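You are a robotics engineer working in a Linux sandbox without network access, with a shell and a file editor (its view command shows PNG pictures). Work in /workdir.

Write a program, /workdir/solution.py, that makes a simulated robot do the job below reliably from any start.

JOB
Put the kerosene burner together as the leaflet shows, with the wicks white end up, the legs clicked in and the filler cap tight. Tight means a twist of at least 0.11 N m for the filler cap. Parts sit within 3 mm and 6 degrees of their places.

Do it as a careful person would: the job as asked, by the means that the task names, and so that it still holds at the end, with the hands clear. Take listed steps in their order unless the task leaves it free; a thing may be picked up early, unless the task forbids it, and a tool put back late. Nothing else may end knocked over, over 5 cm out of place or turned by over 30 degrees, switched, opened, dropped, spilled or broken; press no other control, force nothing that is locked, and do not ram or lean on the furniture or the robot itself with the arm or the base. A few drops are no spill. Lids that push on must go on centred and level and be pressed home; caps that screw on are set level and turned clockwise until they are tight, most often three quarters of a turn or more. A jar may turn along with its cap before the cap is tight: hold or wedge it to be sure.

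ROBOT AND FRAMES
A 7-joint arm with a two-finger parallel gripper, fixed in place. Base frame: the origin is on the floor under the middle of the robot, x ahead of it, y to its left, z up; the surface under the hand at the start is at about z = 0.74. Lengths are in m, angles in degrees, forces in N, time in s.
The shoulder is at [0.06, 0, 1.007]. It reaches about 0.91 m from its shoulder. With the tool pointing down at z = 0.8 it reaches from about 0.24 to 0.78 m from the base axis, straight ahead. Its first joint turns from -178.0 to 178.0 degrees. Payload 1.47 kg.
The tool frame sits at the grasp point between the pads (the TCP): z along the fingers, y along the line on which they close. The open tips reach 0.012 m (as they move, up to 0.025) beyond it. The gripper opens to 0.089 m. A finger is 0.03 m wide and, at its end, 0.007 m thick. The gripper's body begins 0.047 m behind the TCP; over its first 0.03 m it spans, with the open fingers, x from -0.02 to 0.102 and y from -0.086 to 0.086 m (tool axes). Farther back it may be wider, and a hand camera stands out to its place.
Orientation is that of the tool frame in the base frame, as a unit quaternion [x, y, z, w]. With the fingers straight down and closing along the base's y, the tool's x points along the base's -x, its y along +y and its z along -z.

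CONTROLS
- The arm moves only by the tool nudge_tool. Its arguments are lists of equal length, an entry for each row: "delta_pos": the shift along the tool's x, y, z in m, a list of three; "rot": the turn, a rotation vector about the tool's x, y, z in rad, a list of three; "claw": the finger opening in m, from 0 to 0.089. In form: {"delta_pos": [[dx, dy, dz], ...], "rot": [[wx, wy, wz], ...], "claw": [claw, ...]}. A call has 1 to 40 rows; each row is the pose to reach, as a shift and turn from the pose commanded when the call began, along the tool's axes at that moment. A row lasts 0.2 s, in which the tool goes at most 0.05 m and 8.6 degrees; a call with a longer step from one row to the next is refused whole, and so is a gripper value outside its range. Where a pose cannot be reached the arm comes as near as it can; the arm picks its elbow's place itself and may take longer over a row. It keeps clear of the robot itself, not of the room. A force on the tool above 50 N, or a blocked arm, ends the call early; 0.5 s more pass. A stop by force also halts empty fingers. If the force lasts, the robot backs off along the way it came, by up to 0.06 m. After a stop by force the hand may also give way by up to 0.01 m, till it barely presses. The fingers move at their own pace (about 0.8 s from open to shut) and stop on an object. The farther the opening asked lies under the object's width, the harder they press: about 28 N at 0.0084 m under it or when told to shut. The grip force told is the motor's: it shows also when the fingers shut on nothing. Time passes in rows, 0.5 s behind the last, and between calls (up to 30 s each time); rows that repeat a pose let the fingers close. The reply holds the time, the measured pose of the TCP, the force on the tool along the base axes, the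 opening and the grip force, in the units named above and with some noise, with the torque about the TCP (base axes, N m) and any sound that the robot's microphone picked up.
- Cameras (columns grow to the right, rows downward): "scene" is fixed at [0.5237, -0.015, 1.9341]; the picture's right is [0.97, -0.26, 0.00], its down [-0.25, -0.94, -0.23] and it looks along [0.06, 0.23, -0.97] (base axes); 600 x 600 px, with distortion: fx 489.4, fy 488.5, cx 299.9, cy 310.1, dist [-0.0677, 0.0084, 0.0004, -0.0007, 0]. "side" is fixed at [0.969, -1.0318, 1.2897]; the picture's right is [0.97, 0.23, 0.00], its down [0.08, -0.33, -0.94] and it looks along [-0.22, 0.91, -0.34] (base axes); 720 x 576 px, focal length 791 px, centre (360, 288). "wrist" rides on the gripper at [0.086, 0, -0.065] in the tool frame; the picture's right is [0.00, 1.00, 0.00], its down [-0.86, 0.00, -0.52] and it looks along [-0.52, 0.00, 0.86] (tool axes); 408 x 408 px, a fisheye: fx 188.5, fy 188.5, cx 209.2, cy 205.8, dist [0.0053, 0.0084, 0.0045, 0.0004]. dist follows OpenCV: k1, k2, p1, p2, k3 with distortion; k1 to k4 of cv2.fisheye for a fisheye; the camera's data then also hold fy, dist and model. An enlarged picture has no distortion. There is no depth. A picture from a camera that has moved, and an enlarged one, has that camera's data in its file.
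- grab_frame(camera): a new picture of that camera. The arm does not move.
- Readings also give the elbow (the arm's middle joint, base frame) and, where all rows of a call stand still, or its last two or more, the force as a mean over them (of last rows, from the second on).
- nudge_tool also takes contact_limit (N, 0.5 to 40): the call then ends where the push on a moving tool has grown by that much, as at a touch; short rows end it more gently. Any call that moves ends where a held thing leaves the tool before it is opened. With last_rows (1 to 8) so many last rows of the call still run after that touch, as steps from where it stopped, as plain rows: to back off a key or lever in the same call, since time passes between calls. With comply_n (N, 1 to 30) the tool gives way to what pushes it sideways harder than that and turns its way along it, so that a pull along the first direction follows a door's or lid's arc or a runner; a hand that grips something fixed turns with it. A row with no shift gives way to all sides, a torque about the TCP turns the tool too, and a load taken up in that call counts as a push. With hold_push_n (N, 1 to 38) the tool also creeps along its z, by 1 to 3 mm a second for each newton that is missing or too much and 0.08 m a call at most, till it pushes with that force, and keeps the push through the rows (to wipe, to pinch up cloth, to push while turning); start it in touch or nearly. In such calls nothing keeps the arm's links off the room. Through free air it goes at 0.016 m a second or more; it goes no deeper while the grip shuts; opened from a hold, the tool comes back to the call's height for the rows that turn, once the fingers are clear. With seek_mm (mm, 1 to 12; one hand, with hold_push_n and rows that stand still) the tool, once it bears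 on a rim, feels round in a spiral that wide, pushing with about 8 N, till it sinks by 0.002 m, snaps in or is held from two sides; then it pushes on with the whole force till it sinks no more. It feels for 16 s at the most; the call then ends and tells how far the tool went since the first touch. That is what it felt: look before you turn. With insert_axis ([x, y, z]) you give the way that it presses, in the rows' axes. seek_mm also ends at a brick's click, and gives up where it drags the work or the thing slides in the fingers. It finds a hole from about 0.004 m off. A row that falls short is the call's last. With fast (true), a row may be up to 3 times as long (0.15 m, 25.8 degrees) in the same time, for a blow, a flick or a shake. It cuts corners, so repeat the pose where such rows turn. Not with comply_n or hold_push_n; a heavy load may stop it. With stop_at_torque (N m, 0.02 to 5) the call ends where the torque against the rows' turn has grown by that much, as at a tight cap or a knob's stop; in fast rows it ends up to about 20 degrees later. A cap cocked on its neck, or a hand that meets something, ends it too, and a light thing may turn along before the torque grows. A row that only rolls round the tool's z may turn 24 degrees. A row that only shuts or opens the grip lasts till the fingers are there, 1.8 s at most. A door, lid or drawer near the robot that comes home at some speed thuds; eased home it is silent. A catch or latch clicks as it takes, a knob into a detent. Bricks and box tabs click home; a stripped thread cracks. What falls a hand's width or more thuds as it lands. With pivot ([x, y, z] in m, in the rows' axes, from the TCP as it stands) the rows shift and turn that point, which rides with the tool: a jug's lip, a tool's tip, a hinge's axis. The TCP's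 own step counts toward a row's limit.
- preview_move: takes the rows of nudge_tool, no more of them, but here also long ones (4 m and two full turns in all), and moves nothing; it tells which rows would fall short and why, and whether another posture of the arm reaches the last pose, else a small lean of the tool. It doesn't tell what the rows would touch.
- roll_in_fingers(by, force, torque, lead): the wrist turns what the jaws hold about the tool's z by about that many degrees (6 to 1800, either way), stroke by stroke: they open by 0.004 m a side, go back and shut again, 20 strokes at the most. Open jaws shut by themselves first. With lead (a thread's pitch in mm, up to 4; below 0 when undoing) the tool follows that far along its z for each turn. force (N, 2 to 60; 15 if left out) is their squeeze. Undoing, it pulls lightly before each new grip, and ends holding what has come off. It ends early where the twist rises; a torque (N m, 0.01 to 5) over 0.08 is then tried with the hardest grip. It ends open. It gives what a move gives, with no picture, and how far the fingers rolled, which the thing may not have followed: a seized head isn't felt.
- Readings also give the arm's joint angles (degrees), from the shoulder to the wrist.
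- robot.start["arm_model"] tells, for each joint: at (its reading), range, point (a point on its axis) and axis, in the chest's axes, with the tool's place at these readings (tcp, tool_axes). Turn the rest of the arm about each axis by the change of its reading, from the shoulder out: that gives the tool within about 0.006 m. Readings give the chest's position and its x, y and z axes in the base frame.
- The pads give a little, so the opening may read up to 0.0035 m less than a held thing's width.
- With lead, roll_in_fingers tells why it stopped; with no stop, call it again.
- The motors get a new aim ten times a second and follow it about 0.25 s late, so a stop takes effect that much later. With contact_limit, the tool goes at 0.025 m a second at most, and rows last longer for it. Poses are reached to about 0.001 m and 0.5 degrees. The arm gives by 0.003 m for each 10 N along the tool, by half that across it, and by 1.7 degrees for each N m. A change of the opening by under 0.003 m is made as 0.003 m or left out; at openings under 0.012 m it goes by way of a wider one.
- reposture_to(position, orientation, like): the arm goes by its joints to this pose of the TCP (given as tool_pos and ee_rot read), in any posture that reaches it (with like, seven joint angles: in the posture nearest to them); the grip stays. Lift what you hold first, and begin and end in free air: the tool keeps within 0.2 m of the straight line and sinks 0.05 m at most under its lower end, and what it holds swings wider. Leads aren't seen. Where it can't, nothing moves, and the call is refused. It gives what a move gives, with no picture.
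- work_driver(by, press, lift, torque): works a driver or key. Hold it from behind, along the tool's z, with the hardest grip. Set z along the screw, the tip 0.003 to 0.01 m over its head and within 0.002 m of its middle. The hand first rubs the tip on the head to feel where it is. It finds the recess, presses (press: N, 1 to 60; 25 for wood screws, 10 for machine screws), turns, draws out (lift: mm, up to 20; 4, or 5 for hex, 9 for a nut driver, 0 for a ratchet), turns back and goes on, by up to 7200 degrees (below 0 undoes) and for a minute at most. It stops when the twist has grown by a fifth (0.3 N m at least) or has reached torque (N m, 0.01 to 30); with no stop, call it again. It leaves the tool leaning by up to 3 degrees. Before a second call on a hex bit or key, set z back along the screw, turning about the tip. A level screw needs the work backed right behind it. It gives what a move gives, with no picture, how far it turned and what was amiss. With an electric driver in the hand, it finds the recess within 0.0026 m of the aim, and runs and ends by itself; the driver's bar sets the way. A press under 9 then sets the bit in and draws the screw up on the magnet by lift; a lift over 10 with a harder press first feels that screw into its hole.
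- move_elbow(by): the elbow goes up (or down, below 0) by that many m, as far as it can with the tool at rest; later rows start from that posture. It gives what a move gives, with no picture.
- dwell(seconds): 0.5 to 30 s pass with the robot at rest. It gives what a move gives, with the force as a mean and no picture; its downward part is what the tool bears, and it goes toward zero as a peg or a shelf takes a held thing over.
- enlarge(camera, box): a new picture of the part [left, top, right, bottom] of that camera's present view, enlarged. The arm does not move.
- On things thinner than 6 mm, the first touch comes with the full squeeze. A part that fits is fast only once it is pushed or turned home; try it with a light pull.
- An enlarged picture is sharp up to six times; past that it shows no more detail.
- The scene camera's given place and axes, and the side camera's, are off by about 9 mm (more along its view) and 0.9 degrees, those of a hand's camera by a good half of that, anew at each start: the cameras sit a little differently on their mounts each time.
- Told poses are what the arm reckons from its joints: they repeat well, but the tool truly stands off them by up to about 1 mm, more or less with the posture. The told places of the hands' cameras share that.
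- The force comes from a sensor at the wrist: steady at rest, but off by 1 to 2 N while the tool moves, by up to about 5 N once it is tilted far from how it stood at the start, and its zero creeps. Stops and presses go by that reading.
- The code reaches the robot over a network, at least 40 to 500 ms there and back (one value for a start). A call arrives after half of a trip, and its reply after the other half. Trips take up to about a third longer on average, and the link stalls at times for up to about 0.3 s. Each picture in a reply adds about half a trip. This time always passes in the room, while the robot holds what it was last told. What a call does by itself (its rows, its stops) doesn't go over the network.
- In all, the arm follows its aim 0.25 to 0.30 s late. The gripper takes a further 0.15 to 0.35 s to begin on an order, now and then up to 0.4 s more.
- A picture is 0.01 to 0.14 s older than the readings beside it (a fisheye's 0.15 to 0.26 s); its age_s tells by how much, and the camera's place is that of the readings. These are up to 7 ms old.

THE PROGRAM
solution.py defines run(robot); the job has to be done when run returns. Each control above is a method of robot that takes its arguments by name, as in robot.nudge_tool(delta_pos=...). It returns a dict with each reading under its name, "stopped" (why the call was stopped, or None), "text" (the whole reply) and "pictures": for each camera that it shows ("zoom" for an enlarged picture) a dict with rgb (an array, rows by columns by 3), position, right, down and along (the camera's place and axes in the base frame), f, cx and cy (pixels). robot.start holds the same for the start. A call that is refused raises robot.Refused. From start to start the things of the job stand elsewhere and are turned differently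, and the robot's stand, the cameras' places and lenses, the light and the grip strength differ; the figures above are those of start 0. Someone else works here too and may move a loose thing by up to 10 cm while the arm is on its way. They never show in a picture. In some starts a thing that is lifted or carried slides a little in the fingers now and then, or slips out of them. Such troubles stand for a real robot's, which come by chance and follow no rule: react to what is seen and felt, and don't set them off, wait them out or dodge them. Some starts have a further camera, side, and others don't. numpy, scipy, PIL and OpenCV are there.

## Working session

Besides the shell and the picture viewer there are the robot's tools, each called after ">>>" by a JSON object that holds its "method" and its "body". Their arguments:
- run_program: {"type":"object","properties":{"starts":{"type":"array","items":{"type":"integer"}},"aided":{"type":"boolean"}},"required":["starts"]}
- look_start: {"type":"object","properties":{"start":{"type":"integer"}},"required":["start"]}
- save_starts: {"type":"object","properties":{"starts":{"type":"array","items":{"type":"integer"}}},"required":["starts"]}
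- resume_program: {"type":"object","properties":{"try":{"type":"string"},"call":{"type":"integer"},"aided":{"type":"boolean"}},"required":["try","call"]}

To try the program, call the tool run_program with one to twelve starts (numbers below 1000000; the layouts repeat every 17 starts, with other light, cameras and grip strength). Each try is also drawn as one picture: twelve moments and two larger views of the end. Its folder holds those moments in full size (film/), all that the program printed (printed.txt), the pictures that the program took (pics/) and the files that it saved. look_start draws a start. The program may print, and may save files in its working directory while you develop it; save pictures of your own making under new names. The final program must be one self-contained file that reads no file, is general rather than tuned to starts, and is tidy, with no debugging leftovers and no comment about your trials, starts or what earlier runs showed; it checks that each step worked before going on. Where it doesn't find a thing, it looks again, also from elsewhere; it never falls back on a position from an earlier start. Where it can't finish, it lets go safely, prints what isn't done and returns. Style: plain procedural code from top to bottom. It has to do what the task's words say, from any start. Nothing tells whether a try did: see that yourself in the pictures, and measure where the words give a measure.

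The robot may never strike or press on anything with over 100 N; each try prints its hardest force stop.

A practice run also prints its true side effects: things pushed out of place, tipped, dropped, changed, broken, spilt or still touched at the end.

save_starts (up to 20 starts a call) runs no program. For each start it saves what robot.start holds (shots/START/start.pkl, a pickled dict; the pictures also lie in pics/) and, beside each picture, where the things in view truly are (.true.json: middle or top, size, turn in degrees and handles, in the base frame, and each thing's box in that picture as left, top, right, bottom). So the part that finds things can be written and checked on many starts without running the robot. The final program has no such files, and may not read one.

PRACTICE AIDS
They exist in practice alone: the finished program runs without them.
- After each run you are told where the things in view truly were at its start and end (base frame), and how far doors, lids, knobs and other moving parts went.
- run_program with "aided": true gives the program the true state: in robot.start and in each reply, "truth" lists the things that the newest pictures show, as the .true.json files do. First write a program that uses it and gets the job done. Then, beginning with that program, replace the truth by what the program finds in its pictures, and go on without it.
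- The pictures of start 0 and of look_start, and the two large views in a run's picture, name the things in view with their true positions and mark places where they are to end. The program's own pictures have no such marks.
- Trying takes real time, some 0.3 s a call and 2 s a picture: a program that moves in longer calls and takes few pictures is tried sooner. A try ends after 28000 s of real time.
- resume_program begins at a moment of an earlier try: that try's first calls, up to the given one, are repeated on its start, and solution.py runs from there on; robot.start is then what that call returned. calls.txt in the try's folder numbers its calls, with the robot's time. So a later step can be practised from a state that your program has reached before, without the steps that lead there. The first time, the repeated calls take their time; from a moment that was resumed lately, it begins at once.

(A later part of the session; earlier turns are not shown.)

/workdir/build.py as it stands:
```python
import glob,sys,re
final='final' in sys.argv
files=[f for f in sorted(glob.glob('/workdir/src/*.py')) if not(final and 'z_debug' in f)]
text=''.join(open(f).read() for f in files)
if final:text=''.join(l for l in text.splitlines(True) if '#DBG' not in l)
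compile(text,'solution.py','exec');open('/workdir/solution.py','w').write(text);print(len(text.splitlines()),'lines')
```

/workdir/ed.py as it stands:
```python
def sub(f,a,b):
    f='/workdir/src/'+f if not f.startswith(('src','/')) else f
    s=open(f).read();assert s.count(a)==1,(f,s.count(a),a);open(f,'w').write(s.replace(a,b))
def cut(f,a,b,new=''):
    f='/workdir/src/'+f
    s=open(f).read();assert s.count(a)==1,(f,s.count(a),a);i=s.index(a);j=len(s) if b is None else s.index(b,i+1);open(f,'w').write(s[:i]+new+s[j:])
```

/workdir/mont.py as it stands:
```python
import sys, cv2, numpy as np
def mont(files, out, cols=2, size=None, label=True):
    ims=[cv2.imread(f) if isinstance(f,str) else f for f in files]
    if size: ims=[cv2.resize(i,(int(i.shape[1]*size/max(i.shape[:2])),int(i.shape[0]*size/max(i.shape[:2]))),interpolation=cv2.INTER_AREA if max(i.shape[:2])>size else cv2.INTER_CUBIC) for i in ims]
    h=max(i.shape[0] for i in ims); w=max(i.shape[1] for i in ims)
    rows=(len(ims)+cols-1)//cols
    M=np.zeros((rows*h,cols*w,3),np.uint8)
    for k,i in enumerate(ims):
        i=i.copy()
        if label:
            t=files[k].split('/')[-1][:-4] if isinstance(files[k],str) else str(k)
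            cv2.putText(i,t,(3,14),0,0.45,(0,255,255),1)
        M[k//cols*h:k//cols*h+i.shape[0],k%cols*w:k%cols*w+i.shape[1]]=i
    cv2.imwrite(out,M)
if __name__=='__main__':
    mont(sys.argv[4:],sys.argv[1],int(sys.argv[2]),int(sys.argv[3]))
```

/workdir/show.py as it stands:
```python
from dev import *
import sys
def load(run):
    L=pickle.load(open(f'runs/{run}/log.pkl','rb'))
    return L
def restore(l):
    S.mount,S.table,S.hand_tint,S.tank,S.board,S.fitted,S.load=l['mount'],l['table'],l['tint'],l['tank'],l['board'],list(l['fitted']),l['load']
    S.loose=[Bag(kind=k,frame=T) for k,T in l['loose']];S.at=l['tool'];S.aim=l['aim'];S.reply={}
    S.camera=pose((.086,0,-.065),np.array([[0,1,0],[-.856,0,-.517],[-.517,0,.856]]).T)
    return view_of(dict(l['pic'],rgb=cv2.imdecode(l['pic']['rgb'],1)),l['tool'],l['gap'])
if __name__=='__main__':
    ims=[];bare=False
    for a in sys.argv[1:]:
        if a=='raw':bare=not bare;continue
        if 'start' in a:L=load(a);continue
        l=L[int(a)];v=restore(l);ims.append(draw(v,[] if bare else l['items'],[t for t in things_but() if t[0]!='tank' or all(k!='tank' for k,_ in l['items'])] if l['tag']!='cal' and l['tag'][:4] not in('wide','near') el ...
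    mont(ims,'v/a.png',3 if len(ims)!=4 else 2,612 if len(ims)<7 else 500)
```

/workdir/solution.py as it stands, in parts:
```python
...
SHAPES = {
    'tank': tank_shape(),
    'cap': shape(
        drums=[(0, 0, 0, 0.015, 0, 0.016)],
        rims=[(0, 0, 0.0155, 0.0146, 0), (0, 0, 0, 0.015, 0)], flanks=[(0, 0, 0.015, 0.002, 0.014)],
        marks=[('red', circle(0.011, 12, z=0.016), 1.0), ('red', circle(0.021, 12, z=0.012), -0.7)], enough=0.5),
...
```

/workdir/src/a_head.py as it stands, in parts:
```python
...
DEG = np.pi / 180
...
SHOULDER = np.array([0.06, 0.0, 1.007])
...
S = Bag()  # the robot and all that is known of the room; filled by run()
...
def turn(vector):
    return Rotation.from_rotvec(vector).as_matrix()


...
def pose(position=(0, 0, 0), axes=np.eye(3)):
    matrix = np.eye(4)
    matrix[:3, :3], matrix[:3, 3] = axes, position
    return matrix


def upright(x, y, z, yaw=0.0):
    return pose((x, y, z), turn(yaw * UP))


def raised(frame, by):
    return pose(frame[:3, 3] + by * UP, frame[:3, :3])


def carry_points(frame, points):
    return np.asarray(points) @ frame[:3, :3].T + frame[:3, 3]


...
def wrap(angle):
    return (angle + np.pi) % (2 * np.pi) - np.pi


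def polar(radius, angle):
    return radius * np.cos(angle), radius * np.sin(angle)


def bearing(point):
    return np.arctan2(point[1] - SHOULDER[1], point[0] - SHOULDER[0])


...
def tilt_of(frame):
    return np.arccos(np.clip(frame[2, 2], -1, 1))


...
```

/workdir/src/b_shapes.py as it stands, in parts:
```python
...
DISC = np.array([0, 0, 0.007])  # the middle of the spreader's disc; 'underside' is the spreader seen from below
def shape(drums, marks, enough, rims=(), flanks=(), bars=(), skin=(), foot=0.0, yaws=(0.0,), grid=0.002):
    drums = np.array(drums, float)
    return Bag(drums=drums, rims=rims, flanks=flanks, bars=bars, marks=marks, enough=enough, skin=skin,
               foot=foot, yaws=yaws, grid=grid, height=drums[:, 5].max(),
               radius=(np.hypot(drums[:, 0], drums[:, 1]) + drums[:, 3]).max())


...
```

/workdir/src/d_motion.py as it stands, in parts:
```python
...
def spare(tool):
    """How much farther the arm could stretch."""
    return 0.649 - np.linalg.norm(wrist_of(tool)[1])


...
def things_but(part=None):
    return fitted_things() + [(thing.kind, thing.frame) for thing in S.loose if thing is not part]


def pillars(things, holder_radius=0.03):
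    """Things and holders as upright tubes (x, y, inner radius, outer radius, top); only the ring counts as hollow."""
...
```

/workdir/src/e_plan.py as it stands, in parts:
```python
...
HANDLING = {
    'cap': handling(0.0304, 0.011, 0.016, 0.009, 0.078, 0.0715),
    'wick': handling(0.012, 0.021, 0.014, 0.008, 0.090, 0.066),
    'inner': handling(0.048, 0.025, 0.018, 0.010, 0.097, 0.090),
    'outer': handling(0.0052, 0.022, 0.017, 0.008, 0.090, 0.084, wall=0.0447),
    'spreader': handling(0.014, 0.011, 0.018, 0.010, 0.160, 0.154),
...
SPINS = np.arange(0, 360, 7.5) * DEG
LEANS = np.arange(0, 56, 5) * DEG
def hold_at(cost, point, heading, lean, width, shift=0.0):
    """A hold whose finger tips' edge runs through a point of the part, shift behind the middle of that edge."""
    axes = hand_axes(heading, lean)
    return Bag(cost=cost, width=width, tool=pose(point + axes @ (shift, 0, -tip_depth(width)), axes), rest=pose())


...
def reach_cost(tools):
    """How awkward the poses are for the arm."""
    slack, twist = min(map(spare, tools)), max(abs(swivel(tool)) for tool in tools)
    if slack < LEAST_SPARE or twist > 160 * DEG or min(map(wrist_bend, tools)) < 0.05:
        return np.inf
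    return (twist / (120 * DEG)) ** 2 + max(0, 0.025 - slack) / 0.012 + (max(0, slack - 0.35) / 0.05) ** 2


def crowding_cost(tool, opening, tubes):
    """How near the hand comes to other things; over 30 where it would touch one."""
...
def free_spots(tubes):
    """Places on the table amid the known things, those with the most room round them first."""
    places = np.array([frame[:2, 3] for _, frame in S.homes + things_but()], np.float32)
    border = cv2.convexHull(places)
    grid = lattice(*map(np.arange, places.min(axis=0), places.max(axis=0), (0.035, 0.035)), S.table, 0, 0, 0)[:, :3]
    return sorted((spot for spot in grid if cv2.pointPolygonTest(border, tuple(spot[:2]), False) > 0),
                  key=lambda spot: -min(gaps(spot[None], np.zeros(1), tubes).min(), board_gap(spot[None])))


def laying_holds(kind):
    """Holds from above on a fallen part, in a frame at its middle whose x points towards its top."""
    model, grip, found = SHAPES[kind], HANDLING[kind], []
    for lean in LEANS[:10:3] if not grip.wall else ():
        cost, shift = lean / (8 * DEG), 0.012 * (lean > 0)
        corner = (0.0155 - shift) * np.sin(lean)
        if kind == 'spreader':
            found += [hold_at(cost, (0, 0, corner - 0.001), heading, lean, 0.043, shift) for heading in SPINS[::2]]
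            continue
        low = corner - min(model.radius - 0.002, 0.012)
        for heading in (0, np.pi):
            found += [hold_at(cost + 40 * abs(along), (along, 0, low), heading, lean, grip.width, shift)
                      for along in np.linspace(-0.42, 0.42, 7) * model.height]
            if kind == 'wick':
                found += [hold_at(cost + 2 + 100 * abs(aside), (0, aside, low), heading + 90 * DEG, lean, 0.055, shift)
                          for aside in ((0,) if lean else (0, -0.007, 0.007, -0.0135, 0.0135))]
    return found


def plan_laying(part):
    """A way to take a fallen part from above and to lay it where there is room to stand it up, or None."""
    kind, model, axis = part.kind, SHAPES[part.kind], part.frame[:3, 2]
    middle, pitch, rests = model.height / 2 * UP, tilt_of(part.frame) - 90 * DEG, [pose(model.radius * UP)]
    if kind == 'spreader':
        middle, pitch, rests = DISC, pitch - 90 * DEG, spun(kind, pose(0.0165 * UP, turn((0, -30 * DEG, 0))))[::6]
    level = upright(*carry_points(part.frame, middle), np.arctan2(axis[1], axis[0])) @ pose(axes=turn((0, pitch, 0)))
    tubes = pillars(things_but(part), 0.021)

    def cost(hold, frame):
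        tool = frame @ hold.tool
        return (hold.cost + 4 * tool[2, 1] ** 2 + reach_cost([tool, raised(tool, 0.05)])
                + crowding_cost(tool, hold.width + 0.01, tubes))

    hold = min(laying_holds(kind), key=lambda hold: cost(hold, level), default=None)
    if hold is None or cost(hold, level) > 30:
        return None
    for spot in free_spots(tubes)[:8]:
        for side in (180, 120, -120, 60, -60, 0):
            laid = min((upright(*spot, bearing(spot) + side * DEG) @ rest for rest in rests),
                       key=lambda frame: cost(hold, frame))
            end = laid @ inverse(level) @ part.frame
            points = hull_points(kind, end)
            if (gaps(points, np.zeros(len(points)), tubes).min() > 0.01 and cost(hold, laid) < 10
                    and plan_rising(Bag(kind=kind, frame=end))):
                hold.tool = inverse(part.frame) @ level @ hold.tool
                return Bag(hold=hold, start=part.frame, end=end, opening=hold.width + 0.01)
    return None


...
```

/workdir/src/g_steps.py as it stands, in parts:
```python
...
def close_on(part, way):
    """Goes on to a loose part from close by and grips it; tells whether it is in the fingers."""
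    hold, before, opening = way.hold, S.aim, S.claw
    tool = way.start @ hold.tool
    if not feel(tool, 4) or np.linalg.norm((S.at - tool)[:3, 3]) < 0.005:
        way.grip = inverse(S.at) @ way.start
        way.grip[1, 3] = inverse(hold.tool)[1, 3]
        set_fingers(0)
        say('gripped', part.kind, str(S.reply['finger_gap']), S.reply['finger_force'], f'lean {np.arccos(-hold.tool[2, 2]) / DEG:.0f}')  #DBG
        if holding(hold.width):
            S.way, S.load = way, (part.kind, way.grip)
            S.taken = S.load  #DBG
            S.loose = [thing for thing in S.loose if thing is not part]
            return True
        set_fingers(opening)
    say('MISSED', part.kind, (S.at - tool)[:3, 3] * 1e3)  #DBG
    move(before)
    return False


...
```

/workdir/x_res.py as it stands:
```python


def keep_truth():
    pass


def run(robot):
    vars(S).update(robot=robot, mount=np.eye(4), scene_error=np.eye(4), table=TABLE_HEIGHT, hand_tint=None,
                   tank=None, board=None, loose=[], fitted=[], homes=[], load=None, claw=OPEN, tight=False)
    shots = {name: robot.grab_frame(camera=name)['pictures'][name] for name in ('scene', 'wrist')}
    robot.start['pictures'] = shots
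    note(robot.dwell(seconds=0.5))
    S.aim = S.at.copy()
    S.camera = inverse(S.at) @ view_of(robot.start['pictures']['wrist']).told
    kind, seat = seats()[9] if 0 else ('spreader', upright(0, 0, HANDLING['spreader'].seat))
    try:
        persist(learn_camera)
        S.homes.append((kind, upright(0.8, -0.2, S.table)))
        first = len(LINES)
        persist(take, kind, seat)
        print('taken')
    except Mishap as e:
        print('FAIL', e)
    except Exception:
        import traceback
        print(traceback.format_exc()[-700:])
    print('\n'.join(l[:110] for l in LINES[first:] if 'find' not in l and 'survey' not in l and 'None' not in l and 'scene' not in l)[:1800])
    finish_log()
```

>>> {"method": "resume_program", "body": {"try": "036_start132", "call": 37, "aided": true}}

```text
start 132: the program ran to its end; ended at 256 s after 67 calls; force stops 0; side effects: none; picture: runs/043_start132/film.png
truly, at the start (base frame, m): kerosene tank middle [0.629, 0.262, 0.788], turned -60.0 degrees; wick tube middle [0.32, 0.351, 0.771], turned -44.0 degrees; wick tube middle [0.35, 0.322, 0.771], turned -44.0 degrees; wick tube middle [0.38, 0.292, 0.771], turned -44.0 degrees; wick tube middle [0.349, 0.381, 0.771], turned -44.0 degrees; wick tube middle [0.379, 0.352, 0.771], turned -44.0 degrees; wick tube middle [0.409, 0.323, 0.771], turned -44.0 degrees; inner flame tube middle [0.347, 0.547, 0.775], turned 100.0 degrees; outer flame tube middle [0.479, 0.461, 0.778], turned -130.0 degrees; burner jacket middle [0.433, 0.676, 0.788], turned -1.0 degrees; flame spreader middle [0.849, -0.192, 0.752], turned 8.0 degrees; pot ring middle [0.894, 0.048, 0.756], turned -147.0 degrees; burner leg middle [0.66, 0.015, 0.813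], turned -40.0 degrees; burner leg middle [0.698, -0.017, 0.813], turned -40.0 degrees; burner leg middle [0.736, -0.049, 0.813], turned -40.0 degrees; filler cap middle [0.472, 0.143, 0.748], turned 103.0 degrees
truly, at the end (base frame, m): kerosene tank middle [0.629, 0.262, 0.788], turned -60.0 degrees; wick tube middle [0.32, 0.351, 0.771], turned -44.0 degrees; wick tube middle [0.35, 0.322, 0.771], turned -44.0 degrees; wick tube middle [0.38, 0.292, 0.771], turned -44.0 degrees; wick tube middle [0.349, 0.381, 0.771], turned -44.0 degrees; wick tube middle [0.379, 0.352, 0.771], turned -44.0 degrees; wick tube middle [0.409, 0.323, 0.771], turned -44.0 degrees; inner flame tube middle [0.347, 0.547, 0.775], turned 100.0 degrees; outer flame tube middle [0.479, 0.461, 0.778], turned -130.0 degrees; burner jacket middle [0.433, 0.676, 0.788], turned -1.0 degrees; flame spreader middle [0.893, -0.15, 0.753], turned -64.0 degrees; pot ring middle [0.894, 0.048, 0.756], turned -147.0 degrees; burner leg middle [0.66, 0.015, 0.813], turned -40.0 degrees; burner leg middle [0.698, -0.017, 0.813], turned -40.0 degrees; burner leg middle [0.736, -0.049, 0.813], turned -40.0 degrees; filler cap middle [0.472, 0.143, 0.748], turned 103.0 degrees
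Mishap: there is no way to stand the flame spreader up.
Mishap: there is no way to stand the flame spreader up.
Mishap: there is no way to stand the flame spreader up.
Mishap: there is no way to stand the flame spreader up.
Mishap: there is no way to stand the flame spreader up.
FAIL it does not get any further
[160]   tumbled 0.84 148.61 24.03
[160] #8 wide spreader
[160] MISHAP there is no way to stand the flame spreader up
[179]   tumbled 0.81 148.69 23.80
[179] #10 wide spreader
[179] MISHAP there is no way to stand the flame spreader up
[208]   tumbled 0.85 148.70 23.68
[208] #12 wide spreader
[208] MISHAP there is no way to stand the flame spreader up
[236]   tumbled 0.85 148.68 23.73
[236] #14 wide spreader
[236] MISHAP there is no way to stand the flame spreader up
[256]   tumbled 0.81 148.66 23.16
[256] #16 wide spreader
[256] MISHAP there is no way to stand the flame spreader up
fitted 0 time 256.0
```

>>> {"method": "resume_program", "body": {"try": "036_start135", "call": 37, "aided": true}}

```text
start 135: the program ran to its end; ended at 313 s after 96 calls; force stops 0; side effects: ks spreader is still touched; picture: runs/044_start135/film.png
truly, at the start (base frame, m): kerosene tank middle [0.622, 0.096, 0.788], turned -46.0 degrees; wick tube middle [0.352, 0.221, 0.771], turned -54.0 degrees; wick tube middle [0.377, 0.187, 0.771], turned -54.0 degrees; wick tube middle [0.402, 0.153, 0.771], turned -54.0 degrees; wick tube middle [0.386, 0.246, 0.771], turned -54.0 degrees; wick tube middle [0.411, 0.212, 0.771], turned -54.0 degrees; wick tube middle [0.436, 0.178, 0.771], turned -54.0 degrees; inner flame tube middle [0.223, 0.332, 0.775], turned 144.0 degrees; outer flame tube middle [0.468, 0.317, 0.778], turned -113.0 degrees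; burner jacket middle [0.515, 0.553, 0.788], turned 65.0 degrees; flame spreader middle [0.856, -0.268, 0.752], turned 64.0 degrees; pot ring middle [0.907, -0.062, 0.756], turned 44.0 degrees; burner leg middle [0.649, -0.125, 0.813], turned -39.0 degrees; burner leg middle [0.688, -0.157, 0.813], turned -39.0 degrees; burner leg middle [0.726, -0.189, 0.813], turned -39.0 degrees; filler cap middle [0.558, -0.101, 0.748], turned 153.0 degrees
truly, at the end (base frame, m): kerosene tank middle [0.622, 0.096, 0.788], turned -46.0 degrees; wick tube middle [0.352, 0.221, 0.771], turned -54.0 degrees; wick tube middle [0.377, 0.187, 0.771], turned -54.0 degrees; wick tube middle [0.402, 0.153, 0.771], turned -54.0 degrees; wick tube middle [0.386, 0.246, 0.771], turned -54.0 degrees; wick tube middle [0.411, 0.212, 0.771], turned -54.0 degrees; wick tube middle [0.436, 0.178, 0.771], turned -54.0 degrees; inner flame tube middle [0.223, 0.332, 0.775], turned 144.0 degrees; outer flame tube middle [0.468, 0.317, 0.778], turned -113.0 degrees; burner jacket middle [0.515, 0.553, 0.788], turned 65.0 degrees; flame spreader middle [0.359, 0.431, 0.802], turned 72.0 degrees; pot ring middle [0.908, -0.062, 0.756], turned 44.0 degrees; burner leg middle [0.649, -0.125, 0.813], turned -39.0 degrees; burner leg middle [0.688, -0.157, 0.813], turned -39.0 degrees; burner leg middle [0.726, -0.189, 0.813], turned -39.0 degrees; filler cap middle [0.558, -0.101, 0.748], turned 153.0 degrees
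taken
[157]   tumbled 0.95 148.76 22.67
[157] #8 wide spreader
[157] rising 1.57 [65, (124, np.float64(0.127)), (-56, np.float64(0.269))]
[172] gripped spreader 0.0441 28.10 lean 135
[172] joints [ -0.6  68.   -8.5  44.6 -16.1  66.2  48.4]
[190] #9 down
[194] set down 0 [ 0.586 -0.061  0.564] [38.6 43.  -2.6 91.9 -9.8 29.6 57.2]
[225]   tumbled 0.99 149.65 24.01
[225] #11 wide spreader
[225] rising 1.15 [65, (114, np.float64(0.087)), (-56, np.float64(0.27))]
[243] gripped spreader 0.0616 27.80 lean 115
[243] joints [ 53.5  51.  -11.8  81.2 -35.4  47.  -79.6]
[265] #12 down
[269] set down 0 [ 0.5  0.3 -1.8] [ 71.   31.5   3.3 124.3 -91.8  57.8 151.5]
[301]   tumbled 0.78 1.43 3.39
[301] #14 wide spreader
[306] #15 near spreader 0.82 [-0.674  0.353 -0.046]
[311] gripped spreader 0.0136 27.60 lean 0
fitted 0 time 312.8
```

```bash
cd /workdir; python3 build.py >/dev/null; cat > t_far.py <<'E'
from show import *
import dev
dev.say=lambda *a,**k:None
for r in ('042_start131','043_start132'):
    l=load(r)[8];v=restore(l);S.homes=[]
    F=[f for k,f in l['items'] if k=='spreader'][0];S.loose=[t for t in S.loose if t.kind!='spreader'];tubes=pillars(things_but(),.021)
    axis=F[:3,2];level=upright(*carry_points(F,DISC),np.arctan2(axis[1],axis[0]))@pose(axes=turn((0,tilt_of(F)-np.pi,0)))
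    print(r,'r',np.linalg.norm(level[:2,3]-SHOULDER[:2]),'dir',wrap(np.arctan2(axis[1],axis[0])-bearing(F[:3,3]))/DEG)
    for lean in range(0,91,15):
        rows=[]
        for h in SPINS:
            hold=hold_at(0,(*polar(-.004*np.cos(2*lean*DEG),h),-.001),h,lean*DEG,.043,.0155)
            tool=level@hold.tool
            rows.append((reach_cost([tool,raised(tool,.05)]),crowding_cost(tool,.053,tubes),spare(tool),tool[2,1],tool[2,2]))
        rows=np.array(rows);print(lean,rows[(rows[:,0]+rows[:,1]).argmin()].round(3),'max spare',rows[:,2].max().round(3))
E
python3 t_far.py
```

```text
042_start131 r 0.8766152076453944 dir -43.685803721806224
0 [   inf  0.    -0.068  0.    -0.854] max spare -0.051
15 [   inf  0.    -0.039  0.    -0.69 ] max spare -0.021
30 [   inf 37.97  -0.024  0.    -0.479] max spare 0.008
45 [   inf 66.835 -0.022  0.    -0.235] max spare 0.015
60 [   inf    inf -0.033  0.     0.024] max spare 0.018
75 [   inf    inf -0.057  0.     0.282] max spare 0.018
90 [   inf    inf -0.094  0.     0.521] max spare -0.002
043_start132 r 0.8468867305088141 dir -106.81269523094514
0 [   inf  0.    -0.17   0.    -0.854] max spare -0.163
15 [   inf  0.    -0.198  0.    -0.69 ] max spare -0.114
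30 [   inf  0.    -0.227  0.    -0.479] max spare -0.05
45 [   inf 50.412 -0.253  0.    -0.235] max spare 0.002
60 [ 0.38   0.     0.021  0.368 -0.746] max spare 0.033
75 [ 0.111  0.     0.027  0.317 -0.62 ] max spare 0.041
90 [ 0.889  0.     0.016  0.26  -0.451] max spare 0.045
```

```bash
cd /workdir; python3 - <<'E'
from ed import *
cut('e_plan.py','def laying_holds','def plan_laying','''def laying_holds(kind):
    """Holds from above on a fallen part, in a frame at its middle whose x points towards its top."""
    if kind == 'spreader':
        return [hold_at(lean / (20 * DEG), (*polar(-0.004 * np.cos(2 * lean), heading), -0.001), heading, lean, 0.043,
                        0.0155 * (lean > 0)) for lean in np.arange(0, 76, 15) * DEG for heading in SPINS[::2]]
    model, grip, found = SHAPES[kind], HANDLING[kind], []
    for lean in LEANS[:10:3] if not grip.wall else ():
        cost, shift = lean / (8 * DEG), 0.012 * (lean > 0)
        low = (0.0155 - shift) * np.sin(lean) - min(model.radius - 0.002, 0.012)
        for heading in (0, np.pi):
            found += [hold_at(cost + 40 * abs(along), (along, 0, low), heading, lean, grip.width, shift)
                      for along in np.linspace(-0.42, 0.42, 7) * model.height]
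            if kind == 'wick':
                found += [hold_at(cost + 2 + 100 * abs(aside), (0, aside, low), heading + 90 * DEG, lean, 0.055, shift)
                          for aside in ((0,) if lean else (0, -0.007, 0.007, -0.0135, 0.0135))]
    return found


''')
sub('g_steps.py',"np.arccos(-hold.tool[2, 2])","np.arccos(np.clip(-hold.tool[2, 2], -1, 1))")
E
python3 build.py; timeout 500 python3 t_flip.py 0; cat x_res.py >> solution.py
```

```text
1998 lines
0 gap 1 r 0.67 dir 68 0.7s; 2 gap 3 r 0.71 dir -53 0.7s; 2 gap 24 r 0.65 dir 33 0.7s; 12 gap 63 r 0.82 dir -24 0.4s; 14 gap 12 r 0.79 dir 55 0.5s; 15 gap 14 r 0.74 dir -43 0.7s; 16 gap 25 r 0.69 dir 15 0.7s; 16 gap 6 r 0.67 dir 45 0.6s; {'rise': 12, 'lay': 31, 'none': 8} worst 2.2 s
```

>>> {"method": "resume_program", "body": {"try": "036_start132", "call": 37, "aided": true}}

```text
start 132: the program ran to its end; ended at 412 s after 137 calls; force stops 0; side effects: ks spreader is still touched; picture: runs/045_start132/film.png
truly, at the start (base frame, m): kerosene tank middle [0.629, 0.262, 0.788], turned -60.0 degrees; wick tube middle [0.32, 0.351, 0.771], turned -44.0 degrees; wick tube middle [0.35, 0.322, 0.771], turned -44.0 degrees; wick tube middle [0.38, 0.292, 0.771], turned -44.0 degrees; wick tube middle [0.349, 0.381, 0.771], turned -44.0 degrees; wick tube middle [0.379, 0.352, 0.771], turned -44.0 degrees; wick tube middle [0.409, 0.323, 0.771], turned -44.0 degrees; inner flame tube middle [0.347, 0.547, 0.775], turned 100.0 degrees; outer flame tube middle [0.479, 0.461, 0.778], turned -130.0 degrees; burner jacket middle [0.433, 0.676, 0.788], turned -1.0 degrees; flame spreader middle [0.849, -0.192, 0.752], turned 8.0 degrees; pot ring middle [0.894, 0.048, 0.756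], turned -147.0 degrees; burner leg middle [0.66, 0.015, 0.813], turned -40.0 degrees; burner leg middle [0.698, -0.017, 0.813], turned -40.0 degrees; burner leg middle [0.736, -0.049, 0.813], turned -40.0 degrees; filler cap middle [0.472, 0.143, 0.748], turned 103.0 degrees
truly, at the end (base frame, m): kerosene tank middle [0.629, 0.262, 0.788], turned -60.0 degrees; wick tube middle [0.32, 0.351, 0.771], turned -44.0 degrees; wick tube middle [0.35, 0.322, 0.771], turned -44.0 degrees; wick tube middle [0.38, 0.292, 0.771], turned -44.0 degrees; wick tube middle [0.349, 0.381, 0.771], turned -44.0 degrees; wick tube middle [0.379, 0.352, 0.771], turned -44.0 degrees; wick tube middle [0.409, 0.323, 0.771], turned -44.0 degrees; inner flame tube middle [0.347, 0.547, 0.775], turned 100.0 degrees; outer flame tube middle [0.479, 0.461, 0.778], turned -130.0 degrees; burner jacket middle [0.433, 0.676, 0.788], turned -1.0 degrees; flame spreader middle [0.774, -0.167, 0.802], turned 117.0 degrees; pot ring middle [0.884, 0.117, 0.756], turned -156.0 degrees; burner leg middle [0.66, 0.015, 0.813], turned -40.0 degrees; burner leg middle [0.698, -0.017, 0.813], turned -40.0 degrees; burner leg middle [0.736, -0.049, 0.813], turned -40.0 degrees; filler cap middle [0.472, 0.143, 0.748], turned 103.0 degrees
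Mishap: the flame spreader slipped out of the fingers.
taken
[160]   tumbled 0.84 148.72 23.41
[160] #8 wide spreader
[160] rising 16.01 [-85, (57, np.float64(0.008)), (-106, np.float64(0.233))]
[178] gripped spreader 0.0445 27.10 lean 120
[178] joints [-13.   72.2   6.1  52.6   2.4  14.  -45.1]
[194] #9 down
[198] set down 0 [0.771 0.022 1.479] [ -6.4  61.1  -7.2  74.3  -5.5   3.  -16. ]
[226]   tumbled 0.88 148.79 23.61
[226] #11 wide spreader
[226] rising 14.23 [-85, (56, np.float64(0.015)), (-106, np.float64(0.232))]
[242] gripped spreader 0.0445 27.90 lean 135
[242] joints [ -5.5  66.8  -7.3  54.7 -11.5  31.5 -12.7]
[245] STOPPED stopped in row 8: the held thing left the tool; the commanded pose is now the measured one
[245] MISHAP the flame spreader slipped out of the fingers
[262]   tumbled 0.96 179.30 24.78
[262] #13 wide spreader
[262] rising 1.86 [65, (-128, np.float64(0.082)), (52, np.float64(0.294))]
[280] gripped spreader 0.0435 27.50 lean 150
[280] joints [-15.3  63.9   4.2  60.7   2.   25.1 -11.2]
[295] #14 down
[299] set down 0 [ 0.  -0.1  2. ] [ -7.1  61.7  -4.3  56.4  -9.3  52.1 -24.6]
[325]   tumbled 0.79 149.21 22.24
[325] #16 wide spreader
[325] rising 1.20 [65, (-123, np.float64(0.037)), (43, np.float64(0.109))]
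[345] gripped spreader 0.0615 27.00 lean 115
[345] joints [-28.8  62.8  12.5  61.1  29.5  50.9  96.2]
[368] #17 down
[372] set down 0 [ 0.993 -0.055  0.06 ] [ -49.5   62.7   40.4   84.8   60.9   21.2 -122.1]
[399]   tumbled 0.78 1.33 2.73
[399] #19 wide spreader
[404] #20 near spreader 0.82 [-0.027  0.197 -0.009]
[410] gripped spreader 0.0136 27.70 lean 10
fitted 0 time 411.8
```

>>> {"method": "resume_program", "body": {"try": "036_start133", "call": 37, "aided": true}}

```text
start 133: the program ran to its end; ended at 312 s after 95 calls; force stops 0; side effects: ks spreader is still touched; picture: runs/046_start133/film.png
truly, at the start (base frame, m): kerosene tank middle [0.667, 0.152, 0.788], turned -42.0 degrees; wick tube middle [0.354, 0.298, 0.771], turned -43.0 degrees; wick tube middle [0.385, 0.269, 0.771], turned -43.0 degrees; wick tube middle [0.415, 0.24, 0.771], turned -43.0 degrees; wick tube middle [0.383, 0.328, 0.771], turned -43.0 degrees; wick tube middle [0.414, 0.299, 0.771], turned -43.0 degrees; wick tube middle [0.444, 0.27, 0.771], turned -43.0 degrees; inner flame tube middle [0.24, 0.337, 0.775], turned 74.0 degrees; outer flame tube middle [0.722, 0.4, 0.778], turned 178.0 degrees; burner jacket middle [0.494, 0.556, 0.788], turned -6.0 degrees; flame spreader middle [0.875, -0.263, 0.752], turned -98.0 degrees; pot ring middle [0.926, -0.028, 0.756], turned -40.0 degrees; burner leg middle [0.692, -0.092, 0.813], turned -37.0 degrees; burner leg middle [0.732, -0.122, 0.813], turned -37.0 degrees; burner leg middle [0.772, -0.152, 0.813], turned -37.0 degrees; filler cap middle [0.529, 0.026, 0.748], turned -140.0 degrees
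truly, at the end (base frame, m): kerosene tank middle [0.667, 0.152, 0.788], turned -42.0 degrees; wick tube middle [0.354, 0.298, 0.771], turned -43.0 degrees; wick tube middle [0.385, 0.269, 0.771], turned -43.0 degrees; wick tube middle [0.415, 0.24, 0.771], turned -43.0 degrees; wick tube middle [0.383, 0.328, 0.771], turned -43.0 degrees; wick tube middle [0.414, 0.299, 0.771], turned -43.0 degrees; wick tube middle [0.444, 0.27, 0.771], turned -43.0 degrees; inner flame tube middle [0.24, 0.337, 0.775], turned 74.0 degrees; outer flame tube middle [0.722, 0.4, 0.778], turned 178.0 degrees; burner jacket middle [0.494, 0.556, 0.788], turned -6.0 degrees; flame spreader middle [0.589, 0.358, 0.802], turned 143.0 degrees; pot ring middle [0.926, -0.028, 0.756], turned -40.0 degrees; burner leg middle [0.692, -0.092, 0.813], turned -37.0 degrees; burner leg middle [0.732, -0.122, 0.813], turned -37.0 degrees; burner leg middle [0.772, -0.152, 0.813], turned -36.0 degrees; filler cap middle [0.529, 0.026, 0.748], turned -140.0 degrees
taken
[154]   tumbled 0.89 149.39 23.69
[154] #8 wide spreader
[154] rising 1.35 [65, (118, np.float64(0.141)), (-50, np.float64(0.18))]
[170] gripped spreader 0.0443 28.10 lean 165
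[170] joints [  5.3  61.   -4.7  56.1 -13.7  64.4 -53.6]
[188] #9 down
[192] set down 0 [0.519 0.311 1.115] [32.2 58.6  2.3 58.   8.8 75.6 66. ]
[222]   tumbled 0.99 149.30 23.71
[222] #11 wide spreader
[222] rising 1.28 [65, (125, np.float64(0.169)), (-50, np.float64(0.18))]
[241] gripped spreader 0.0616 27.70 lean 115
[241] joints [ 56.4  39.2 -14.5 104.  -48.9  26.1 -73.6]
[264] #12 down
[268] set down 0 [ 0.6  0.4 -2. ] [ 67.8  46.6 -25.2 103.3 -83.2  36.8 141. ]
[300]   tumbled 0.77 0.62 2.04
[300] #14 wide spreader
[304] #15 near spreader 0.82 [-0.024  0.004  0.023]
[310] gripped spreader 0.014 27.90 lean 0
fitted 0 time 311.7
```

```bash
cd /workdir; python3 - <<'E'
from show import *
for i,l in enumerate(load('045_start132')):
    if 'truth' in l and l['truth']:
        d={t['name']:np.round(t['centre'],3) for t in l['truth'] if t['name'] in('pot ring','flame spreader')}
        print(i,l['tag'],l['time'],d,l['tool'][:3,3].round(3))
E
grep "survey\|find ring" runs/045_start132/log.txt | sed 's/.*\(^\[[0-9]*\]\).*\(ring[^)]*\).*/\1 \2/' | cut -c1-100;  grep survey runs/045_start132/log.txt | grep -o "^\[[0-9]*\]\|'ring'[^)]*"; python3 show.py raw 045_start132 8 9 11 13 14 16
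```

```text
1 cal 107.5 {'flame spreader': array([ 0.893, -0.15 ,  0.753]), 'pot ring': array([0.894, 0.048, 0.756])} [0.594 0.254 0.95 ]
2 cal 112.3 {'flame spreader': array([ 0.893, -0.15 ,  0.753]), 'pot ring': array([0.894, 0.048, 0.756])} [0.612 0.274 0.89 ]
3 cal 121.3 {'flame spreader': array([ 0.893, -0.15 ,  0.753]), 'pot ring': array([0.894, 0.048, 0.756])} [0.647 0.284 0.93 ]
4 cal 127.2 {'flame spreader': array([ 0.893, -0.15 ,  0.753]), 'pot ring': array([0.894, 0.048, 0.756])} [0.628 0.274 0.9  ]
5 cal 135.7 {'flame spreader': array([ 0.893, -0.15 ,  0.753]), 'pot ring': array([0.894, 0.048, 0.756])} [0.624 0.257 0.94 ]
6 cal 142.0 {'flame spreader': array([ 0.893, -0.15 ,  0.753]), 'pot ring': array([0.894, 0.048, 0.756])} [0.626 0.249 0.93 ]
7 cal 147.5 {'flame spreader': array([ 0.893, -0.15 ,  0.753]), 'pot ring': array([0.894, 0.048, 0.756])} [0.642 0.255 0.9  ]
8 wide spreader 159.9 {'flame spreader': array([ 0.893, -0.15 ,  0.753]), 'pot ring': array([0.894, 0.048, 0.756])} [ 0.885 -0.153  0.93 ]
9 down 194.2 {'flame spreader': array([ 0.844, -0.167,  0.801]), 'pot ring': array([0.884, 0.117, 0.756])} [ 0.843 -0.156  0.831]
11 wide spreader 225.8 {'flame spreader': array([ 0.845, -0.167,  0.753]), 'pot ring': array([0.884, 0.117, 0.756])} [ 0.843 -0.171  0.93 ]
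13 wide spreader 262.5 {'flame spreader': array([ 0.844, -0.171,  0.752]), 'pot ring': array([0.884, 0.117, 0.756])} [ 0.843 -0.178  0.93 ]
14 down 295.3 {'flame spreader': array([ 0.773, -0.168,  0.801]), 'pot ring': array([0.884, 0.117, 0.756])} [ 0.784 -0.155  0.829]
16 wide spreader 324.9 {'flame spreader': array([ 0.774, -0.169,  0.753]), 'pot ring': array([0.884, 0.117, 0.756])} [ 0.774 -0.174  0.928]
17 down 368.0 {'flame spreader': array([ 0.784, -0.16 ,  0.818]), 'pot ring': array([0.884, 0.117, 0.756])} [ 0.768 -0.169  0.821]
19 wide spreader 399.2 {'flame spreader': array([ 0.774, -0.167,  0.752]), 'pot ring': array([0.884, 0.117, 0.756])} [ 0.773 -0.17   0.928]
20 near spreader 403.7 {'flame spreader': array([ 0.774, -0.167,  0.752]), 'pot ring': array([0.884, 0.117, 0.756])} [ 0.774 -0.168  0.801]
[97] ring', [0.872, 0.044]
[160] ring [0.07, 0.06, 0.09]
[213] ring', [0.884, 0.114]
[250] ring', [0.884, 0.114]
[313] ring', [0.884, 0.114]
[387] ring', [0.884, 0.114]
[97]
'ring', [0.872, 0.044]
[213]
'ring', [0.884, 0.114]
[250]
'ring', [0.884, 0.114]
[313]
'ring', [0.884, 0.114]
[387]
'ring', [0.884, 0.114]
```

View /workdir/v/a.png

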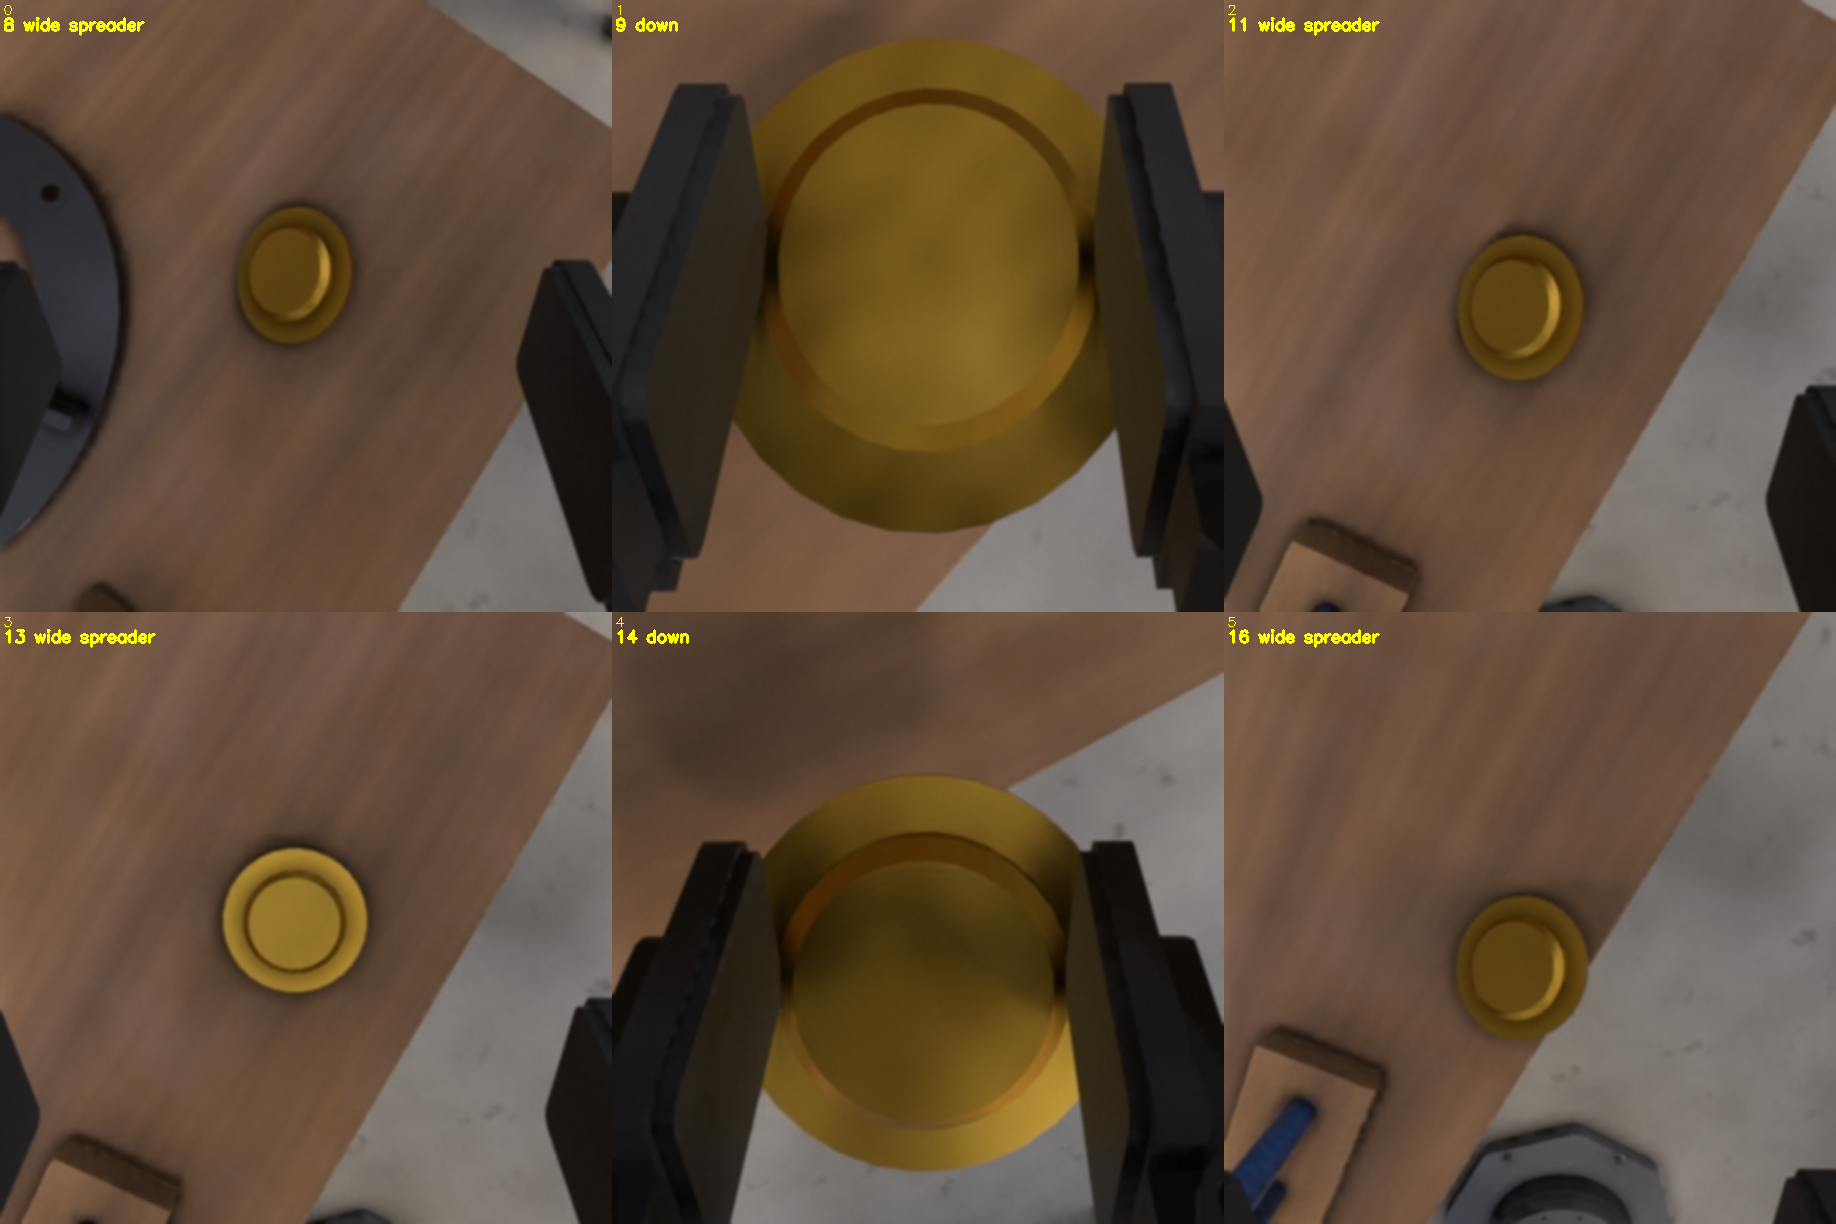

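```bash
cd /workdir; ls runs/045_start132/film; cat t_moves.py; ls -d runs/*start132; python3 - <<'E'
from show import *
import glob
for d in sorted(glob.glob('runs/*start132')):
    try:L=load(d[5:])
    except Exception: continue
    print(d,sorted({tuple(t['centre'][:2]) for l in L if l.get('truth') for t in l['truth'] if t['name']=='pot ring'}))
E
```

```text
00_93s.png
01_104s.png
02_121s.png
03_151s.png
04_172s.png
05_194s.png
06_225s.png
07_250s.png
08_285s.png
09_342s.png
10_383s.png
11_412s.png
from show import *
import glob
# mover events: loose things whose true place changed between looks
for f in sorted(glob.glob('runs/01[124]*/log.pkl')):
    L=pickle.load(open(f,'rb'));seen={};out=[]
    for l in L:
        for t in (l.get('truth') or []):
            n=t['name'];c=np.array(t['centre'])
            if n in('wick tube','burner leg') or c[2]>0.8 or 'leaf' in n:continue
            if n in seen and np.linalg.norm((c-seen[n])[:2])>0.02 and abs(c[2]-seen[n][2])<0.003:
                r0=np.linalg.norm(seen[n][:2]-SHOULDER[:2]);r1=np.linalg.norm(c[:2]-SHOULDER[:2])
                out.append(f"{n}@{l['time']:.0f} {((c-seen[n])[:2]*1e3).round()} r {r0:.2f}->{r1:.2f}")
            seen[n]=c
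    print(f.split('/')[1],'; '.join(out))
runs/030_start132
runs/036_start132
runs/037_start132
runs/043_start132
runs/045_start132
runs/036_start132 [(0.894, 0.048)]
runs/037_start132 [(0.894, 0.048)]
runs/043_start132 [(0.894, 0.048)]
runs/045_start132 [(0.884, 0.117), (0.894, 0.048)]
```

```bash
cd /workdir; python3 - <<'E'
import cv2,numpy as np
ims=[cv2.imread(f'runs/045_start132/film/{n}.png') for n in('03_151s','04_172s','05_194s')]
print(ims[0].shape)
cv2.imwrite('v/a.png',np.hstack([cv2.resize(i,None,fx=600/i.shape[1],fy=600/i.shape[1]) for i in ims]))
E
```

```text
(400, 640, 3)
```

View /workdir/v/a.png

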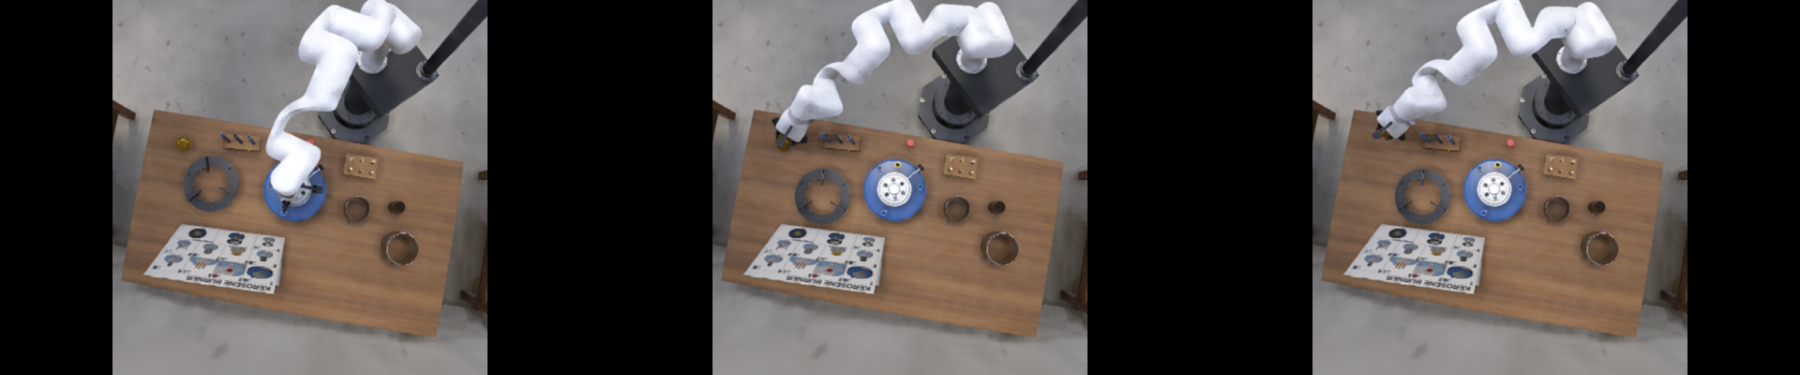

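```bash
cd /workdir; python3 - <<'E'
from ed import *
sub('e_plan.py',"tuple(spot[:2]), False) > 0),","tuple(spot[:2]), True) > 0.015),")
E
python3 build.py; (timeout 560 python3 t_lay.py leg 1 > v/lay_leg.txt 2>&1 &) ; timeout 500 python3 t_flip.py 0; timeout 300 python3 t_plan.py > v/plan_now.txt; diff <(sed 's/[0-9.]*s//g' v/plan_now.txt) <(sed 's/[0-9.]*s//g' v/plan_after.txt) | head; cat v/lay_leg.txt
```

```text
1998 lines
0 gap 1 r 0.67 dir 68 0.7s; 2 gap 3 r 0.71 dir -53 0.7s; 2 gap 24 r 0.65 dir 33 0.7s; 12 gap 63 r 0.82 dir -24 0.7s; 14 gap 12 r 0.79 dir 55 0.4s; 15 gap 14 r 0.74 dir -43 0.4s; 16 gap 25 r 0.69 dir 15 0.4s; 16 gap 6 r 0.67 dir 45 0.4s; {'rise': 12, 'lay': 31, 'none': 8} worst 2.7 s
0a1,17
> 0: pr L30 leg L20 leg L5 rin L20
> 1: cap L10
> 2: pr L30 leg L10 leg L15 [L40 lide L15 w0.039 45mm -50deg] rin L5
> 3: pr L35 leg L20 [L30 lide L15 w0.006 45mm -40deg] rin L5
> 4: out L15
> 5: pr L10 leg L10 rin L10
> 6: cap L5 pr L25 leg L10 leg L10 rin L15
> 7:
> 8: pr L10 rin L10
16 [ 0.81 -0.25] gap 34 r 0.79 0.4s; leg {'rise': 65, 'lay': 19, 'none': 1} worst 1.2 s
```

```bash
cd /workdir; cat v/plan_now.txt | tail -9; wc v/plan_after.txt; python3 build.py final; awk 'length>120{print FILENAME": "FNR": "length}' solution.py; grep -n "say(\|record(\|DBG\|pickle\|open(" solution.py; python3 -m pyflakes solution.py 2>&1 | head; python3 - <<'E'
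import ast,re
s=open('solution.py').read();t=ast.parse(s)
names=[n.name for n in t.body if isinstance(n,(ast.FunctionDef,ast.ClassDef))]+[x.id for n in t.body if isinstance(n,ast.Assign) for g in n.targets for x in ast.walk(g) if isinstance(x,ast.Name)]
print([n for n in names if len(re.findall(r'\b'+n+r'\b',s))<2])
E
```

```text
 17 169 731 v/plan_after.txt
1912 lines
python3.13: No module named pyflakes
[]
```

```bash
cd /workdir; cat t_plan.py | head -30; python3 build.py; time timeout 570 python3 -u t_plan.py > v/plan_now.txt; diff v/plan_now.txt v/plan_after.txt; wc -l v/plan_now.txt
```

```text
from dev import *
import sys,os
B=pickle.load(open('boards.pkl','rb'))
def world(s):
    reset();tr=start_truth(s);S.tank=dict(tr)['tank']
    S.board=B[s];S.loose=[Bag(kind=k,frame=T) for k,T in tr if k!='tank'];S.fitted=[];S.load=None
    S.camera=pose((.086,0,-.065),np.array([[0,1,0],[-.856,0,-.517],[-.517,0,.856]]).T)
def L(p):return f'L{np.arccos(-p.hold.tool[2,2])/DEG:.0f}'
if __name__=='__main__':
  for s in map(int,sys.argv[1:]):
    world(s);o=f'{s}:';t0=time.time()
    for kind,seat in seats():
        part=min([p for p in S.loose if p.kind==kind],key=lambda p:np.linalg.norm(p.frame[:2,3]-SHOULDER[:2]))
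        p=plan(part,seat)
        if kind=='ring':
            for n in range(2):
                if p is None or p.hold.cost>2.6:
                    t=time.time();w=plan_slide(part)
                    o+=f' [{p and L(p)} slide '+(f'{L(w)} w{w.hold.width} {apart(w.start,w.end)*1e3:.0f}mm {wrap(yaw_of(w.end)-yaw_of(w.start))/DEG:.0f}deg' if w else 'none')+f' {time.time()-t:.1f}s]'
                    if not w:break
                    part.frame=w.end;p=plan(part,seat)
        if p is None:o+=f' {kind} NONE'
        elif p.hold.cost>0 and kind!='wick':o+=f' {kind[:3]} {L(p)}'
        S.homes.append((kind,part.frame))
        S.loose=[q for q in S.loose if q is not part];S.fitted.append((kind,seat))
    print(o,f'{time.time()-t0:.0f}s')
1998 lines
0a1,17
> 0: spr L30 leg L20 leg L5 rin L20
> 1: cap L10
> 2: spr L30 leg L10 leg L15 [L40 slide L15 w0.039 45mm -50deg] rin L5
> 3: spr L35 leg L20 [L30 slide L15 w0.006 45mm -40deg] rin L5
> 4: out L15
> 5: spr L10 leg L10 rin L10
> 6: cap L5 spr L25 leg L10 leg L10 rin L15
> 7:
> 8: spr L10 rin L10
> 9: spr L40 leg L5 rin L15
> 10: spr L15 leg L20 leg L15 [L30 slide L20 w0.006 45mm 40deg] rin L10
> 11: spr L10 [L40 slide L0 w0.039 45mm -60deg]
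> 12: spr L45 leg L15 leg L5 leg L5 rin L20
> 13: spr L30 jac L15 leg L20 [None slide L20 w0.039 45mm 60deg] rin L10
> 14: out L15 spr L45 leg L20 leg L10 leg L10 [None slide L40 w0.039 45mm -40deg] rin L20
> 15: cap L5 spr L35 leg L20 leg L5 [L45 slide L10 w0.039 45mm -60deg] rin L5
> 16: spr L40 leg L10 leg L5 rin L25
0 v/plan_now.txt
real	0m0.611s
user	0m0.705s
sys	0m0.087s
```

```bash
cd /workdir; python3 t_plan.py $(seq 0 16) | sed 's/ [0-9.]*s\]/]/g; s/ [0-9]*s$//' > v/plan_now.txt; diff v/plan_now.txt v/plan_after.txt && echo same; python3 build.py final; cp solution.py old/final_047.py; rm -rf old/src_047; cp -r src old/src_047
```

```text
same
1912 lines
```

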